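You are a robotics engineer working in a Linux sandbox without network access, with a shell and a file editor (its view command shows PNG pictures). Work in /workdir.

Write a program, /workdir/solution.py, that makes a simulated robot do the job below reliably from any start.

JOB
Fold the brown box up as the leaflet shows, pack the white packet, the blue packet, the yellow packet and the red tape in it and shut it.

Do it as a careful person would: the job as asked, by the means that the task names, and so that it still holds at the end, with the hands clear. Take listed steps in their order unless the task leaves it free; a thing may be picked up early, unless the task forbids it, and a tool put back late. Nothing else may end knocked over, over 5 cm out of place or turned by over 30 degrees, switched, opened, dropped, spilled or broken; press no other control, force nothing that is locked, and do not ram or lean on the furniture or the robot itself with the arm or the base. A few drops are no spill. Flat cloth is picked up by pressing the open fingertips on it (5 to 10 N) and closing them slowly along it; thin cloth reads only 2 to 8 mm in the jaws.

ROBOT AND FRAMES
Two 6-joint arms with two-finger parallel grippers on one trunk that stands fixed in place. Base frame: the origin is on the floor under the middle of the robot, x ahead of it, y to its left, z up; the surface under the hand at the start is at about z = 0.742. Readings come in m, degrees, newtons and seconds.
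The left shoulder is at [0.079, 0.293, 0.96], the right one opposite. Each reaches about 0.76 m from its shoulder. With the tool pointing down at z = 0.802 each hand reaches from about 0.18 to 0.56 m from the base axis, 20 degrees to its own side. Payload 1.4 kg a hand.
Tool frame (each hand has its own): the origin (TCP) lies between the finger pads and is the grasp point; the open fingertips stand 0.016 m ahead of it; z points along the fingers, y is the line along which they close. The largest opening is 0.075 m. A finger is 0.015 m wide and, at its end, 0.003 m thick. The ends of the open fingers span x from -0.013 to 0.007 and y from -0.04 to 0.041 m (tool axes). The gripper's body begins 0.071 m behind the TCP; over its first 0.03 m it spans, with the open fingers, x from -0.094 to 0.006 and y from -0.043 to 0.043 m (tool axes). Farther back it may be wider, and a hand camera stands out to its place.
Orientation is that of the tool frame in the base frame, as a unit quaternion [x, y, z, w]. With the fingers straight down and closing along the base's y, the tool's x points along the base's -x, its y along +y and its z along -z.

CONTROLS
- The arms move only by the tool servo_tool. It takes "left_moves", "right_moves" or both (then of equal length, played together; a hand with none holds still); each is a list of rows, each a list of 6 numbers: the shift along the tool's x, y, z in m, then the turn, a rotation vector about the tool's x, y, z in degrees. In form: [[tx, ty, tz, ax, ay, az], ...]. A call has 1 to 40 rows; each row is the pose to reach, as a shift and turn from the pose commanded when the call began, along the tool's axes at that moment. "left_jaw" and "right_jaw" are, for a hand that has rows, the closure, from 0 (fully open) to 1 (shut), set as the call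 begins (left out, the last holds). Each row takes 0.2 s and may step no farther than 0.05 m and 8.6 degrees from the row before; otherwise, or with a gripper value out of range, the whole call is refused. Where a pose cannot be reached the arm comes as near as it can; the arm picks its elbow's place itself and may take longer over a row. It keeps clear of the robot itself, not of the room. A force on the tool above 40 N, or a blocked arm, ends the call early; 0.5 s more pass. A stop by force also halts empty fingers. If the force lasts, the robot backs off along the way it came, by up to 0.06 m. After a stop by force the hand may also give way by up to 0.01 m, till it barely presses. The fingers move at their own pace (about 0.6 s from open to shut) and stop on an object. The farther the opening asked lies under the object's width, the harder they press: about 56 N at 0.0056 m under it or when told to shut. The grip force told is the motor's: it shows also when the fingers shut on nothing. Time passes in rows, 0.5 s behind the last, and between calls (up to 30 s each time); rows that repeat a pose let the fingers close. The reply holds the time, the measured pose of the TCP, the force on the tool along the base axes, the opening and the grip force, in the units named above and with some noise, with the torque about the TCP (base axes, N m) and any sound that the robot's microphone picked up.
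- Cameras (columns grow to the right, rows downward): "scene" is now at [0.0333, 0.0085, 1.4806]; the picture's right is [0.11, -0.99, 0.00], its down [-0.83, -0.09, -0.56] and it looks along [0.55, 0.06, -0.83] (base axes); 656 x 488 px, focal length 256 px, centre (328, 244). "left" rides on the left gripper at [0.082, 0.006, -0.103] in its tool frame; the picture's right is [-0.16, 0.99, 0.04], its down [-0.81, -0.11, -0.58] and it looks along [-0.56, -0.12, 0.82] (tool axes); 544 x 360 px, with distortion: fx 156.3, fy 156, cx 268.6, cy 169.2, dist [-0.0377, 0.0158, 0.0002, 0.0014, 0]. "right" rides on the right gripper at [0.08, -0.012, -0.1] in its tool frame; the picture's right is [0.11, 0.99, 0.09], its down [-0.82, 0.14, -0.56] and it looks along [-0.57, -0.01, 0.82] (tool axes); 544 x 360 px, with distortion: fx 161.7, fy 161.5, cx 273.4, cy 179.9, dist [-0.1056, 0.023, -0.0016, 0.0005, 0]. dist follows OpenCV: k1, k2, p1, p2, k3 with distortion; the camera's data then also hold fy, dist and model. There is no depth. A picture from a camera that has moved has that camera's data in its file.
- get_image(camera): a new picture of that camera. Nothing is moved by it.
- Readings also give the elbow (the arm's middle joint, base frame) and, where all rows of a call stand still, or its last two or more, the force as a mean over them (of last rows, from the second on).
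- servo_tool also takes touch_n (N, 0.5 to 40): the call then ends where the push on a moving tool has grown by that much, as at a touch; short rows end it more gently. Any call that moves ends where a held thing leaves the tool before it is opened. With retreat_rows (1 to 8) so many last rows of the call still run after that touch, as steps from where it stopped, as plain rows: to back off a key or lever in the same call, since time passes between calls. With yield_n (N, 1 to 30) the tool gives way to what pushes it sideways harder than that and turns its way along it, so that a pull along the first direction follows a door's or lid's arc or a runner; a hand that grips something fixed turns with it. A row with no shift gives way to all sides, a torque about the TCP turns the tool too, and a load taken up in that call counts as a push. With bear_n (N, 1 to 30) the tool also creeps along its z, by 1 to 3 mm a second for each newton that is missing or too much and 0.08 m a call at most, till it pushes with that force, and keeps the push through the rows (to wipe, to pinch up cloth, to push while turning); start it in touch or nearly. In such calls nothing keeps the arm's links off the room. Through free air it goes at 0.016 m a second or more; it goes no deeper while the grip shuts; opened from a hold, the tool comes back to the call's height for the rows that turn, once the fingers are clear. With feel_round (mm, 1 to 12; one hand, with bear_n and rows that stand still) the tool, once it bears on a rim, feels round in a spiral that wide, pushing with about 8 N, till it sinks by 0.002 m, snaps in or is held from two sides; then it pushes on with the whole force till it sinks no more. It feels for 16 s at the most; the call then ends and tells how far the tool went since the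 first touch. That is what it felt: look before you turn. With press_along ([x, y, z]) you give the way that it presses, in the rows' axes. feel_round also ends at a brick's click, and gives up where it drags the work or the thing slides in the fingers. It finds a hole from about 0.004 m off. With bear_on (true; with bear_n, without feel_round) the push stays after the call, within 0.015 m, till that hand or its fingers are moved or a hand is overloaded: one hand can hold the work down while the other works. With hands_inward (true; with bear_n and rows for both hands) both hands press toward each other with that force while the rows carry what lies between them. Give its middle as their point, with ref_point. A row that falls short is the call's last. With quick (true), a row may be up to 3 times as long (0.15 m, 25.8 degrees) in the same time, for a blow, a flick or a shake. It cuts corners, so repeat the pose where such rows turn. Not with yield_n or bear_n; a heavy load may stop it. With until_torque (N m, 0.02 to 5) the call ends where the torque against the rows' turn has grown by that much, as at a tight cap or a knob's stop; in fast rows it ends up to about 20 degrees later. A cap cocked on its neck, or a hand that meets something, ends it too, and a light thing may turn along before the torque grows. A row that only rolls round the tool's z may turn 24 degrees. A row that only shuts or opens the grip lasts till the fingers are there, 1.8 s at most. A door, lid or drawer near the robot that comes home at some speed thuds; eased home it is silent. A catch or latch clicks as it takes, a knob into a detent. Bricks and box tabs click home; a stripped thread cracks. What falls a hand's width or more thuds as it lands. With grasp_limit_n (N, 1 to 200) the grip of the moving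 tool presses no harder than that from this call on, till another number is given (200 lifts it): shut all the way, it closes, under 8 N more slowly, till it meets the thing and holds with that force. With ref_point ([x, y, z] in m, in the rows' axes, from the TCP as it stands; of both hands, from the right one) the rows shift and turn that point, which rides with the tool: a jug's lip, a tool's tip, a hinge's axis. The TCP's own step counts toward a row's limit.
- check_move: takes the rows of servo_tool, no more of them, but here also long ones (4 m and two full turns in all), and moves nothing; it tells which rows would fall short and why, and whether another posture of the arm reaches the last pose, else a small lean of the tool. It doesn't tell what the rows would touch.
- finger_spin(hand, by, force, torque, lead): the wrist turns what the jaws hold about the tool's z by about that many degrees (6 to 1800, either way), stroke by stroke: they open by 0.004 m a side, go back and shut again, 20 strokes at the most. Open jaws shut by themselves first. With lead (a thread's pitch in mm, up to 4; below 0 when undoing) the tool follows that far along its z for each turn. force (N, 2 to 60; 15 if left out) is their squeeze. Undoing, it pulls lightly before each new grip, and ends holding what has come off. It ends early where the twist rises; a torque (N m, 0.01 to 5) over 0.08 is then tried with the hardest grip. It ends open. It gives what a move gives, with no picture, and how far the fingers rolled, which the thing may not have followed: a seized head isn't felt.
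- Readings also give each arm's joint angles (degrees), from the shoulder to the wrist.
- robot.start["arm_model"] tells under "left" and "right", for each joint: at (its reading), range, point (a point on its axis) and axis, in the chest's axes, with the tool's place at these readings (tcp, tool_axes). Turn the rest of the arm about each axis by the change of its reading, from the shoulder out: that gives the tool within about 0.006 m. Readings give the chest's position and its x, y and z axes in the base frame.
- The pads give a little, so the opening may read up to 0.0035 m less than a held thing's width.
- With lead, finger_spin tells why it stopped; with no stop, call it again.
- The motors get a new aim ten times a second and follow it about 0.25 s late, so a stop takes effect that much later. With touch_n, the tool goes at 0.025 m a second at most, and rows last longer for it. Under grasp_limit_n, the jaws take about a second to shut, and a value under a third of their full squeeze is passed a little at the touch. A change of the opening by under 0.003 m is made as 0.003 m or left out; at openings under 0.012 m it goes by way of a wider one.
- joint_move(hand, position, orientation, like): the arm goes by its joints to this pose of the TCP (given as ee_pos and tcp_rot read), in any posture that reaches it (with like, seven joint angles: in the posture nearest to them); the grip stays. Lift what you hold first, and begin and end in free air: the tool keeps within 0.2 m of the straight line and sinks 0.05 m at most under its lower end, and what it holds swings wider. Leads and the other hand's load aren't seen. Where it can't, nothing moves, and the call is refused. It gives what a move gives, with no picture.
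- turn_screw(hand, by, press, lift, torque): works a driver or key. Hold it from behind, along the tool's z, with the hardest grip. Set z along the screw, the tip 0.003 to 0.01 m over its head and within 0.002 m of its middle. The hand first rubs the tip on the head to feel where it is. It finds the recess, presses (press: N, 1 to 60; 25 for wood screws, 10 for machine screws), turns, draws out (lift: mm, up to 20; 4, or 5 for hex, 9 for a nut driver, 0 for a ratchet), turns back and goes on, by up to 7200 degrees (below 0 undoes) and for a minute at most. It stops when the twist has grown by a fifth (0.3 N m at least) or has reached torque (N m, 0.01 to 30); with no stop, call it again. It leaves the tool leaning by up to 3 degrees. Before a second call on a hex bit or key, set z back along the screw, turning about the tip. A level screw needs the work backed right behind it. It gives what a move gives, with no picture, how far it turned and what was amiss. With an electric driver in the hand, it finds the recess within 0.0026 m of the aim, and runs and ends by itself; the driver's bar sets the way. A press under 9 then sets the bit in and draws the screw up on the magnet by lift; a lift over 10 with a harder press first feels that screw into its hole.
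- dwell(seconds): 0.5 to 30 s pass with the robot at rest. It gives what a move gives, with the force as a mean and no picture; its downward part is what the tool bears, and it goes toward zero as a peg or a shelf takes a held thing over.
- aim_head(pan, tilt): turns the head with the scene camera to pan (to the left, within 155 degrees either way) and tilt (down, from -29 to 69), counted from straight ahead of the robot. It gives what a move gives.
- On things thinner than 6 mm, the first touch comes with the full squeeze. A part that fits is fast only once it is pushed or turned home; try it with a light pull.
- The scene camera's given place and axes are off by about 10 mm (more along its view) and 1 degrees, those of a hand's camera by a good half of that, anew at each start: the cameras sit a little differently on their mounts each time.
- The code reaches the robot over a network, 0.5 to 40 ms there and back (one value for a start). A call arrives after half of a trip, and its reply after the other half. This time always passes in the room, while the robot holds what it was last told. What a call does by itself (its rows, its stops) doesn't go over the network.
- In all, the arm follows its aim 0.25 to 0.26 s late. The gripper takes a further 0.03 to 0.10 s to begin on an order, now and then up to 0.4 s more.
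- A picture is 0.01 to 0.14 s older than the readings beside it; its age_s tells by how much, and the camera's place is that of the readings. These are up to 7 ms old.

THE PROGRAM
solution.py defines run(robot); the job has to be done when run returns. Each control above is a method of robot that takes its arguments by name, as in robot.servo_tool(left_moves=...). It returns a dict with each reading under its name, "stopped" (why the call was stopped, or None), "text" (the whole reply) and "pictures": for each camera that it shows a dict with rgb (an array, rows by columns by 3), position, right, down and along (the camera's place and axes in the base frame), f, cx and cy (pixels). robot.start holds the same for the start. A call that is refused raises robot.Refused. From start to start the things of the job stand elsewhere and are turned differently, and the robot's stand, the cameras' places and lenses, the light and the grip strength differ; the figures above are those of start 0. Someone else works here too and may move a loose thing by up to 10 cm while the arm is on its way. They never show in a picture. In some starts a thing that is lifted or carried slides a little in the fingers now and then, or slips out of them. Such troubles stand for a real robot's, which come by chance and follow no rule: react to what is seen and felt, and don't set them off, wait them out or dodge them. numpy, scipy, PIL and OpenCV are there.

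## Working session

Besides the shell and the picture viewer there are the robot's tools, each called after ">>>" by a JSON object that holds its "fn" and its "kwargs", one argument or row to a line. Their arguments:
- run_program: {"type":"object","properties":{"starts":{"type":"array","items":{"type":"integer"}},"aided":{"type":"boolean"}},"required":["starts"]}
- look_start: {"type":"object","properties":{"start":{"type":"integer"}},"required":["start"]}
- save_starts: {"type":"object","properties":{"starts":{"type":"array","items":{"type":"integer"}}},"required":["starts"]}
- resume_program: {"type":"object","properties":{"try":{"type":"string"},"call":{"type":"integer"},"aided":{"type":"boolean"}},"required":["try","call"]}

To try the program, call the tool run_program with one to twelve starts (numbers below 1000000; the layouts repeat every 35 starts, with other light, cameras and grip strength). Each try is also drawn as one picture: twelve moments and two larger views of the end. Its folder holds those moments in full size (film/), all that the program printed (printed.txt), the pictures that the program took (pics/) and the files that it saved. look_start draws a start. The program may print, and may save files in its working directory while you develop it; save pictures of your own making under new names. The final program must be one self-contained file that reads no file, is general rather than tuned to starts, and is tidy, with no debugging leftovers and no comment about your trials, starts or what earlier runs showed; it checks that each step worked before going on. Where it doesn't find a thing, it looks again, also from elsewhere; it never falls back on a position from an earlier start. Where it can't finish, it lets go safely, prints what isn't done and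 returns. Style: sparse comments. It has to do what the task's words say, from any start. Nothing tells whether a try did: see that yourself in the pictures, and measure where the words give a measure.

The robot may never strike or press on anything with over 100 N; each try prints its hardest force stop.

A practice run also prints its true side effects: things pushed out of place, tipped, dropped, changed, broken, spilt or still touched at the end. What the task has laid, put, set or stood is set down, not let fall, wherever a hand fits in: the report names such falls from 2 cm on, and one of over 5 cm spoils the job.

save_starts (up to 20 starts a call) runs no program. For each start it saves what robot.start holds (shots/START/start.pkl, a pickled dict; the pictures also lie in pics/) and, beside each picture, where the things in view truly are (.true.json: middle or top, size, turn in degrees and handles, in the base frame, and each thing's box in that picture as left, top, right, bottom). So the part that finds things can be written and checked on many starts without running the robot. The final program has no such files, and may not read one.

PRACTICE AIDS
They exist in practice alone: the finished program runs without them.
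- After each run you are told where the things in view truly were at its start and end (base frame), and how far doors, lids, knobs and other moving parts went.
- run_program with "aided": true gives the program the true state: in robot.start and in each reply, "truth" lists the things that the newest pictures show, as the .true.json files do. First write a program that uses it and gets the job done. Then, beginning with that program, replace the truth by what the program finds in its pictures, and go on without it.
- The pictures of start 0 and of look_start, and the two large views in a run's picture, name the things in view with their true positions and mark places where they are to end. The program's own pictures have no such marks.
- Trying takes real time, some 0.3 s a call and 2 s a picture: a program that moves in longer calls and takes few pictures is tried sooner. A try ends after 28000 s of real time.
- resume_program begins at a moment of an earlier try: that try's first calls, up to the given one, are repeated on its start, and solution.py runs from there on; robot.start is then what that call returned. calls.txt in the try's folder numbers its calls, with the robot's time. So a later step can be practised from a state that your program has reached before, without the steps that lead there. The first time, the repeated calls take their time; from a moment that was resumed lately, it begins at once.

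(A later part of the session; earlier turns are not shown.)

```bash
cd /workdir && for s in 3 39 88 94; do echo == $s; sed -n '/raise_front/,$p' runs/089_start$s/log.txt | cut -c1-230; done; cat dev/dbg.py
```

```text
== 3
77 raise_front l(0,0,0,-36)1.0 r(15,0,0)1.0
  95 held -30,114,12,84: l 1,-88,99 e1,1,-5 F3,-2,2 o50.5 | fw=71 in=27 top=7
  99 watch: | fw=39 in=19 top=1
99 crease_top l(0,0,-10,14)1.0
  101 around 21,38,43,17: l -0,-129,27 e-0,0,-1 F3,-1,1 o30.4 |
  102 clamp 27,34,29,32: l -2,-124,33 e-2,2,1 F-1,-0,0 o2.4 | box473,-131/-175 LBe=1 LFe=1 Ls=1 bw=1 fw=44 in=3
  103 bend 34,27,36,25: l -2,-131,26 e-2,5,6 F1,1,15 o2.7 | box471,-128/-175 bw=0 fw=39 top=8
  104 bend 44,3,48,-1: l 1,-142,1 e1,-0,-3 F-0,1,18 o6.0 | fw=5 in=4 top=44
  105 bend 41,3,47,-0: l 1,-141,2 e1,4,-1 F0,-0,18 o6.8 | fw=4 top=60
  106 bend 42,2,49,1: l 2,-142,1 e2,5,-3 F1,-1,19 o7.1 | fw=0 top=85
  107 bend 46,3,48,3: l 0,-143,3 e0,5,-2 F2,-2,19 o2.4 | box473,-129/-174 in=6 top=97
  108 held 46,3,48,3: l 0,-143,3 e0,5,-2 F2,-2,19 o2.4 |
  109 back 50,2,53,2: l -0,-148,2 e-0,-1,-2 F0,-0,4 o2.4 | box473,-128/-174 top=73
  112 watch: | box473,-131/-174 fw=10 in=9 top=56
112 roll_front l(-25,0,-12,-44)1.0 r(15,-45,20)1.0
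  119 roll -6,56,49,4: l 24,-118,30 e-1,-0,-1 F-2,1,-1 o75.0 |
  120 roll -8,66,47,14: l 25,-116,40 e-0,-2,-2 F-1,0,-1 o75.0 | fw=21
  121 roll -12,72,43,21: l 24,-113,47 e-1,-5,-5 F1,-1,-2 o75.0 | fw=29
  122 roll -18,81,37,30: l 25,-106,56 e-0,-6,-4 F0,-2,0 o75.0 | fw=42
  123 roll -27,86,28,35: l 25,-97,60 e-0,-6,-5 F0,-4,-1 o75.0 | fw=53
  124 roll -39,93,16,41: l 26,-85,67 e1,-3,-2 F1,-5,1 o75.0 | fw=71
  125 roll -52,96,2,44: l 26,-72,70 e1,0,0 F2,-5,-0 o75.0 | fw=90
  126 roll -41,90,-7,52: l 26,-73,71 e1,9,8 F-1,-1,-1 o50.2 | fw=97
  127 roll -45,83,-5,53: l 26,-72,68 e1,7,8 F3,-2,1 o50.0 | fw=93
  128 roll -46,74,-4,54: l 24,-71,64 e-1,6,9 F0,-0,2 o46.9 | box473,-132/-174
  129 roll -52,64,-6,53: l 25,-68,59 e0,8,8 F5,-5,4 o46.9 | fw=95 in=11 top=60
  130 roll -52,54,-8,52: l 25,-67,53 e-0,9,8 F5,-6,4 o44.0 | fw=96 in=13 top=69
  131 roll -52,54,-11,52: l 24,-65,53 e-1,12,15 F-0,3,8 o41.0 | fw=100 top=71
  132 roll -52,52,-14,50: l 23,-64,51 e-2,16,21 F1,4,14 o37.7 | box473,-131/-174 fw=103 top=72
  133 roll -57,50,-25,47: l 23,-55,48 e-2,27,24 F3,6,11 o32.3 | fw=116 top=70
  134 roll -64,38,-39,34: l 24,-45,36 e-1,40,16 F4,5,10 o24.7 | fw=138 in=12 top=64
  135 roll -57,35,-41,33: l 23,-48,34 e-2,42,17 F3,9,12 o16.8 | fw=140 in=10 top=62
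  136 roll -49,35,-40,33: l 23,-52,34 e-2,41,18 F4,5,10 o8.8 | Ls=0 fw=138 top=63
  137 squeezed -44,34,-40,33: l 23,-54,34 e-2,39,18 F5,7,9 o4.3 | top=64
  138 open -56,43,-32,39: l 23,-52,41 e-2,41,25 F1,4,5 o24.0 | fw=128 top=65
  142 watch: | fw=80 in=14 top=57
142 lock_front 0 r(-5,0,-90)1.0
  148 ridge: r 14,-103,11 e14,-11,-44 F-1,-2,16 | box462,-158/-173 fw=0 in=26 top=154
  149 ridge: r 14,-104,11 e14,-12,-44 F-2,-3,16 |
  151 watch: | box463,-175/-174 fw=20 in=14 top=91
END 151 SystemError('box moved') {} [('guarded', 1732), ('f', 1747), ('act', 1539), ('lock_front', 1239), ('watch', 1722)]
== 39
95 raise_front l(25,0,0,-36)0.4 r(15,-45,0)1.0
  117 held -32,112,9,83: l -22,-85,97 e3,3,-6 F1,-2,-0 o50.6 | fw=73 in=29 top=7
  121 watch: | fw=40 in=21 top=1
121 crease_top l(-26,0,0,14)1.0
  126 around 20,37,43,18: l 26,-128,27 e3,0,-6 F-0,0,-0 o29.4 |
  127 clamp 24,34,26,32: l 28,-122,33 e2,2,1 F-2,-0,1 o2.3 | box393,-144/168 fw=48 in=4 top=0
  128 bend 29,31,31,29: l 26,-127,30 e0,8,10 F-1,3,13 o2.5 | box392,-142/168 fw=47 top=2
  129 bend 33,26,36,23: l 26,-132,24 e0,10,19 F2,-0,25 o4.2 | fw=35 in=6 top=11
  130 bend 27,30,31,28: l 27,-126,29 e1,19,28 F-0,-2,25 o4.4 | fw=44 in=7
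  131 bend 14,37,17,37: l 27,-112,37 e1,35,34 F3,-0,29 o2.5 | fw=71 in=4 top=2
  132 bend 2,38,5,38: l 27,-100,38 e1,48,34 F0,4,30 o2.3 | fw=91 top=1
  133 held 2,38,5,38: l 27,-100,38 e1,48,34 F0,4,30 o2.3 |
  134 back 19,36,22,35: l 24,-117,36 e-2,29,33 F3,1,13 o2.3 | box392,-140/167 fw=70
  137 watch: | box393,-137/166 fw=44 in=16
137 roll_front l(-45,0,0,-44)1.0 r(15,-45,20)1.0
  144 roll -21,82,33,29: l 45,-103,56 e0,-0,-0 F0,0,-0 o75.0 |
  145 roll -25,83,29,31: l 47,-99,57 e2,-1,-3 F-1,-1,-0 o75.0 | fw=47
  146 roll -30,88,24,36: l 46,-93,62 e1,-0,-1 F0,-0,-0 o75.0 | fw=56
  147 roll -35,91,19,40: l 46,-88,65 e1,-0,-0 F-4,-0,-1 o75.0 | fw=64
  148 roll -40,93,15,41: l 45,-84,67 e0,-2,-0 F-4,0,-2 o75.0 | fw=70
  149 roll -45,93,10,42: l 46,-79,67 e1,-3,-1 F3,-3,-1 o75.0 | fw=77
  150 roll -51,95,3,43: l 45,-72,69 e0,-2,-0 F-1,-2,0 o75.0 | fw=86
  151 roll -33,87,-1,52: l 43,-79,69 e-2,1,7 F-0,-1,1 o47.7 | fw=92 in=10 top=-4
  152 roll -42,79,-4,51: l 44,-74,65 e-1,4,7 F4,-3,3 o47.3 | fw=94 in=11 top=-1
  153 roll -48,71,-5,51: l 43,-70,61 e-2,6,7 F5,-3,5 o47.3 | fw=96
  154 roll -50,62,-4,51: l 44,-70,56 e-1,6,7 F5,-3,6 o47.3 | fw=95
  155 roll -39,31,5,31: l 43,-79,31 e-2,-4,-13 F1,-3,3 o44.3 | fw=85
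  156 roll -38,30,3,31: l 43,-79,30 e-2,-2,-6 F0,-2,1 o41.6 | fw=86 in=10
  157 roll -36,30,2,30: l 43,-80,30 e-2,-1,1 F-2,-1,1 o37.8 | fw=88 in=11
  158 roll -30,30,3,30: l 42,-83,30 e-3,-1,7 F-4,-0,4 o33.0 | in=13
  159 roll -24,30,2,30: l 42,-85,30 e-3,0,11 F-0,-1,5 o26.0 | fw=89 in=12
  160 roll -17,30,1,30: l 42,-88,30 e-3,1,15 F0,-2,9 o18.3 | top=-2
  161 roll -10,30,1,30: l 43,-92,30 e-2,1,16 F-1,-2,12 o10.3 |
  162 squeezed -4,31,-0,31: l 43,-95,31 e-2,-1,17 F-1,-2,14 o3.4 | fw=90 in=9 top=-4
  163 open -10,28,13,28: l 41,-98,28 e-4,-5,14 F-1,0,4 o23.5 | fw=76 in=17 top=2
  167 watch: | box388,-154/167 fw=53 in=16 top=1
167 lock_front 0 r(-5,0,-90)1.0
  171 ridge: r 26,-73,5 e26,19,-50 F-0,0,8 | fw=39 in=14 top=0
  172 ridge: r 26,-73,5 e26,19,-50 F1,0,12 |
  174 watch: | fw=41
DONE 174 351.3
== 88
65 raise_front l(-25,0,0,-36)1.0 r(15,-45,0)1.0
  85 held -32,114,9,84: l 26,-85,99 e1,3,-5 F4,-2,-0 o50.4 | fw=73 in=29 top=6
  90 watch: | fw=40 in=21 top=1
90 crease_top l(-42,0,0,14)1.0
  95 around 20,34,44,15: l 45,-129,24 e3,-0,-4 F-2,-0,0 o30.1 |
  96 clamp 25,35,27,33: l 42,-122,34 e0,1,2 F-1,0,1 o2.3 | box472,-77/169 LBe=1 Ls=1 RBe=1 bw=1 fw=48 in=6 top=-2
  97 bend 31,29,33,27: l 42,-129,28 e0,6,8 F3,1,15 o2.5 | box472,-74/169 bw=0 top=0
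  98 bend 34,26,37,24: l 42,-132,25 e0,9,20 F3,-2,25 o3.5 | fw=41 top=5
  99 bend 28,30,31,28: l 43,-126,29 e1,18,28 F1,-2,25 o3.7 | fw=49
  100 bend 18,35,20,34: l 43,-115,35 e1,31,32 F1,-1,29 o2.5 | fw=72 in=5 top=1
  101 bend 7,34,9,34: l 43,-105,34 e1,44,30 F5,2,30 o2.3 | fw=92 top=0
  102 held 7,34,9,34: l 43,-105,34 e1,44,30 F5,2,30 o2.3 | fw=93
  103 back 23,35,26,34: l 40,-121,34 e-2,25,32 F1,3,9 o2.3 | box473,-72/168 fw=71
  106 watch: | box473,-70/168 fw=45 in=17 top=1
106 roll_front l(-45,0,0,-44)0.9 r(15,-45,20)1.0
  115 roll -21,80,33,28: l 46,-102,54 e1,-1,-3 F4,-0,1 o75.0 |
  116 roll -26,85,28,33: l 45,-97,59 e0,-0,-1 F-4,-0,-1 o75.0 | fw=52
  117 roll -29,87,25,36: l 45,-94,61 e0,-2,-2 F1,-0,-1 o75.0 | fw=58
  118 roll -32,89,22,38: l 44,-91,63 e-1,-4,-2 F-4,0,-0 o75.0 | fw=63
  119 roll -38,91,16,40: l 45,-86,66 e-0,-4,-2 F-1,-1,-1 o75.0 | fw=71
  120 roll -46,93,9,42: l 45,-78,68 e-0,-2,-1 F-1,-2,-1 o75.0 | fw=82
  121 roll -51,96,3,44: l 44,-73,70 e-1,-2,1 F4,-2,-1 o75.0 | fw=89
  122 roll -37,91,-3,53: l 44,-76,72 e-1,5,10 F6,-2,2 o51.1 | fw=96 in=11 top=-1
  123 roll -46,84,-7,55: l 43,-70,70 e-2,8,12 F1,-1,2 o48.3 | fw=100 in=13 top=0
  124 roll -44,70,-1,51: l 42,-74,60 e-3,2,7 F4,-1,4 o47.1 | fw=93 in=12 top=-1
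  125 roll -45,61,1,50: l 42,-74,55 e-3,1,7 F6,-4,6 o47.4 | fw=92
  126 roll -45,52,-0,51: l 41,-74,52 e-4,2,7 F-6,1,8 o44.4 | fw=93 top=0
  127 roll -37,29,4,30: l 46,-80,30 e1,-3,-6 F1,-4,5 o41.4 | fw=88 in=15
  128 roll -34,29,4,30: l 46,-81,30 e1,-2,1 F-2,-1,4 o37.7 | box473,-71/168 fw=89 in=14 top=-1
  129 roll -30,29,3,30: l 46,-83,29 e1,-1,6 F-1,-1,8 o32.9 | fw=90
  130 roll -23,29,3,30: l 46,-87,30 e1,-1,11 F-2,-1,9 o26.0 | in=13 top=-2
  131 roll -15,30,3,30: l 46,-90,30 e1,-1,14 F-2,-0,14 o18.4 | in=14
  132 roll -6,29,4,29: l 46,-96,29 e1,-3,15 F3,-2,13 o10.3 | fw=88 in=16 top=-1
  # 133 servo_tool stopped in row 3 (left hand): the held thing left the tool; the commanded pose is now the measured one []
  134 squeezed -3,30,1,30: l 47,-96,30 e2,-2,16 F4,-5,18 o3.9 | fw=90 in=9 top=-4
  135 open -14,28,10,28: l 46,-95,28 e1,-1,14 F1,-2,8 o23.9 | fw=81 in=14 top=0
  140 watch: | box464,-89/171 fw=55
140 lock_front 0 l(-5,15,90)1.0
  147 ridge: l 50,-97,6 e50,-5,-49 F3,-0,20 | box465,-86/170 fw=51
  148 ridge: l 55,-98,5 e55,-6,-50 F-2,1,23 |
  150 watch: | box466,-86/170
DONE 150 286.1
== 94
65 raise_front l(0,0,0,-36)1.0 r(15,-45,0)1.0
  86 held -29,112,11,83: l 1,-87,97 e1,1,-7 F1,-3,0 o49.8 | fw=72 in=28 top=6
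  90 watch: | fw=40 in=21 top=1
90 crease_top l(-42,0,0,14)1.0
  93 around 20,38,43,19: l 41,-128,28 e-0,-1,0 F-1,-0,-0 o29.6 |
  94 clamp 25,35,26,34: l 41,-122,35 e-1,2,3 F-1,0,-1 o2.3 | box420,-134/179 RBe=1 bw=1 fw=48 in=4 top=0
  95 bend 30,32,32,30: l 40,-128,31 e-2,7,12 F3,-0,17 o2.5 | box418,-130/179 bw=0 fw=46 top=2
  96 bend 36,24,40,21: l 44,-135,22 e2,7,17 F2,-2,26 o5.0 | fw=31 in=8 top=14
  97 bend 31,29,36,26: l 42,-130,28 e0,14,27 F4,-5,27 o5.5 | box418,-131/179 fw=40 in=9 top=15
  98 bend 24,32,29,31: l 45,-123,31 e3,24,29 F2,-4,30 o5.5 | fw=58
  99 bend 6,36,9,36: l 44,-104,36 e2,44,32 F2,-0,30 o2.3 | fw=91 in=4 top=1
  100 held 6,36,9,36: l 44,-104,36 e2,44,32 F2,-0,30 o2.3 |
  101 back 19,37,21,37: l 39,-117,37 e-3,30,35 F3,1,14 o2.3 | box418,-130/178 fw=69
  104 watch: | box418,-126/178 fw=43 in=15 top=3
104 roll_front l(-45,0,0,-44)1.0 r(15,-45,20)1.0
  112 roll -20,80,34,28: l 45,-103,54 e0,0,-0 F1,-1,0 o74.8 |
  113 roll -24,82,30,30: l 45,-100,56 e0,-1,-3 F-2,0,-1 o74.8 | fw=46
  114 roll -28,87,26,35: l 45,-95,61 e0,-2,-2 F-2,-0,-3 o75.0 | fw=55
  115 roll -33,90,22,39: l 45,-91,64 e0,-3,-1 F1,-0,0 o74.8 | fw=63
  116 roll -40,93,15,42: l 46,-84,67 e1,-2,0 F3,-2,-1 o75.0 | fw=73
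  117 roll -45,95,9,43: l 46,-79,69 e1,-2,0 F1,-1,-0 o75.0 | fw=81
  118 roll -51,95,3,43: l 45,-73,69 e0,-2,-0 F3,-3,-0 o75.0 | fw=89
  119 roll -39,92,-7,55: l 44,-73,74 e-1,8,12 F-3,0,3 o48.1 | fw=102 in=3 top=-4
  120 roll -46,84,-8,55: l 44,-70,69 e-1,9,11 F4,-3,5 o47.9 | in=10 top=0
  121 roll -49,72,-7,52: l 42,-69,62 e-3,7,8 F2,-1,5 o46.8 | fw=100 in=11 top=1
  122 roll -49,63,-3,52: l 41,-71,57 e-4,5,8 F4,-4,6 o46.8 | fw=98
  123 roll -47,53,-3,52: l 41,-71,52 e-4,5,8 F4,-5,8 o43.9 | fw=97
  # 124 servo_tool stopped in row 2 (left hand): the force on the tool passed its limit at 42 N (the readings are from after the stop); the []
  SETBACK the left hand was stopped
  131 watch: | box416,-144/179 fw=65 in=15 top=3
131 lock_front 0 r(-15,0,-90)1.0
  140 ridge: r 36,-66,6 e36,26,-49 F-1,-2,11 | box417,-144/179 fw=50
  141 ridge: r 37,-65,6 e37,27,-49 F-2,-1,14 | box416,-144/179
  143 watch: |
DONE 143 276.5
from job import *
import pickle, os, re, time
np.set_printoptions(precision=1, suppress=True, linewidth=220)
SHORT={'right side':'Rs','left side':'Ls','right front ear':'RFe','left front ear':'LFe','right back ear':'RBe','left back ear':'LBe','front wall':'fw','wall top':'top','inner wall':'in','back wall':'bw','lid':'lid','right wing':'Rw','left wing':'Lw','flap':'flap'}
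def pname(t): return t['name'][10:].replace('lid ','')
class Spy:
    def __init__(self, robot, calls=0):
        self.r, self.calls, self.start, self.Refused, self.truth = robot, calls, robot.start, robot.Refused, robot.start.get('truth')
        self.known={t['name']:t for t in self.truth or []}; self.age={}
    def __getattr__(self, name):
        def call(**k):
            self.calls += 1
            reply = getattr(self.r, name)(**k)
            self.truth = reply.get('truth'); self.reply={k:v for k,v in reply.items() if k!='pictures'}; self.time=reply.get('time_s',0)
            self.known.update({t['name']:t for t in self.truth or []}); self.age.update({t['name']:self.calls for t in self.truth or []})
            extra = [l[:150] for l in reply['text'].split('\n') if not re.match(r'(left|right)(_| joints)|time_s|chest|head|taken|stops so far|stopped in', l)]
            if extra or reply['stopped']: log('  #', self.calls, name, (reply['stopped'] or '')[:120], extra)
            return reply
        return call
    def moved(self,*a): pass
    def state(self):
        out = []
        for t in self.truth or []:
            if t['name'] == 'brown box': out.insert(0, "box%.0f,%.0f/%.0f"%(*np.array(t['centre'][:2])*1000,t['yaw'])+('/T%.0f'%t['tilt'] if t['tilt']>1 else ''))
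            elif pname(t) in SHORT and 'now' in t: out.append(f"{SHORT[pname(t)]}={t['now']:.0f}")
            elif t['name'] in SIZES: out.append(t['name'][0].upper()+"=%.0f,%.0f,%.0f/%.0f"%(*np.array(t['centre'])*1000,t['yaw'])+('/T%.0f'%t['tilt'] if t.get('tilt',0)>2 else ''))
        return ' '.join(out[:1] + sorted(o for o in out[1:]))
def state_of(rig):
    d={k: v for k, v in rig.__dict__.items() if k not in ('arms','left','right','robot','views')}
    d['box']=(rig.box.pose,rig.box.angles); d['things']={n:(t.pose,t.size) for n,t in rig.things.items()}
    return rig.robot.calls,d,[dict(a.__dict__) for a in rig.arms],rig.robot.known
def save(rig, name=None):
    os.makedirs('st',exist_ok=True); pickle.dump(state_of(rig), open(f'st/{name or rig.robot.calls}.pkl', 'wb'))
def load(cls, robot, path):
    calls, d, arms, known = pickle.load(open('/workdir/runs/' + path.replace('/','/st/') + '.pkl', 'rb'))
    rig = cls.__new__(cls); rig.__dict__.update(d); rig.arms = []
    if robot: rig.robot = Spy(robot, calls); rig.robot.known={**known,**rig.robot.known}
    for a in arms:
        arm = Arm.__new__(Arm); arm.__dict__.update(a); rig.arms.append(arm)
    rig.left, rig.right = rig.arms
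    rig.box=Carton(*rig.box); rig.things={n:Thing(n,*v) for n,v in rig.things.items()}
    return rig
LAST=set()
def tell(rig, what, *arms):
    global LAST
    B = invert(rig.box.pose); f=lambda v:','.join(f'{x:.0f}' for x in v)
    now=[w for w in rig.robot.state().replace('=-0','=0').split()]
    new=[w for w in now if w not in LAST and not (w.endswith('=0') and not any(l.startswith(w[:-1]) for l in LAST))]
    LAST={l for l in LAST if '=' in l and not any(l.split('=')[0]==w.split('=')[0] for w in now)}|set(now)
    log(f'  {rig.robot.calls} {what}:', *[f"{a.name[0]} {f(apply(B, a.pose[:3,3])*1000)} e{f(B[:3,:3]@(a.pose-a.goal)[:3,3]*1000)} F{f(B[:3,:3]@a.force)}"+(f" o{a.opening*1000:.1f}" if a.opening>.0005 else '') for a in arms], '|', *new)
def true_box(rig):
    angles=dict(rig.box.angles); pose=rig.box.pose
    for t in rig.robot.known.values():
        if pname(t) in angles and 'now' in t: angles[pname(t)]=t['now']
        if t['name']=='brown box': pose=rig.off@frame([*t['centre'][:2],pose[2,3]],turn(UP*t['yaw']))
    return Carton(pose,angles)
def true_thing(rig,name,like=None):
    t=rig.robot.known[name]; P=rig.off@frame([*t['centre'][:2],rig.table[2,3]],turn(UP*t['yaw']))
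    if like is not None:
        P=min((P@frame(axes=turn(UP*a)) for a in (range(360) if 'tape' in name else (0,180))),key=lambda p:gap(p,like)[1]); P[2,3]=like[2,3]
    return Thing(name,P)
def describe(w):
    return w.arm.name[0]+str(tuple(round(float(x)) for x in (*getattr(w,'dbg',()),*(getattr(w,k) for k in ('along','flip','lean','tilt') if hasattr(w,k))))).replace(' ','')+'%.1f'%w.ease
class Dev(Job):
    quiet=(); snaps=()
    def snap(self,*cams):
        os.makedirs('my',exist_ok=True)
        for c in cams or ('scene','left','right'):
            im=np.asarray(self.robot.get_image(camera=c)['pictures'][c]['rgb'])[...,::-1]; cv2.imwrite(f'my/{self.robot.calls%1000:03d}_{c}.png',im)
    def say(self,w,way):
        if w in self.snaps: self.snap(*self.snaps[w].split())
        if w in self.quiet: return
        if isinstance(way,Arm): return tell(self,w,way)
        a=way.arm; f=apply(invert(way.hinge)@a.pose,[[0,a.opening/2,0],[0,-a.opening/2,0]])[:,1:]*1000
        tell(self,w+" "+','.join('%.0f'%x for x in f[np.argsort(f[:,0])].ravel()),a)
    def planned(self,move,args,ways):
        WHYS.clear()
        if self.robot.calls: save(self)
        log(f'{self.robot.calls} {move.__name__}',*[a if isinstance(a,(str,int,float)) else getattr(a,'__name__','') for a in args],*map(describe,ways if isinstance(ways,tuple) else [ways]),*([six(args[0][-1])[[0,1,5]]] if move.__name__=='drag' else []))
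def pack_view(v): return dict(rgb=cv2.imencode('.png',v.rgb.astype(np.uint8))[1],focal=v.focal,centre=v.centre,dist=v.dist,given=v.given,pose=v.pose,arm=v.arm and v.arm.name,angles=v.angles,hidden=np.packbits(v.hidden))
def unpack_view(d):
    v=View.__new__(View); v.__dict__.update(d); v.rgb=(v.rgb if v.rgb.ndim==3 else cv2.imdecode(v.rgb,1)).astype(np.float32); v.hidden=np.unpackbits(v.hidden).reshape(v.rgb.shape[:2]); return v
```

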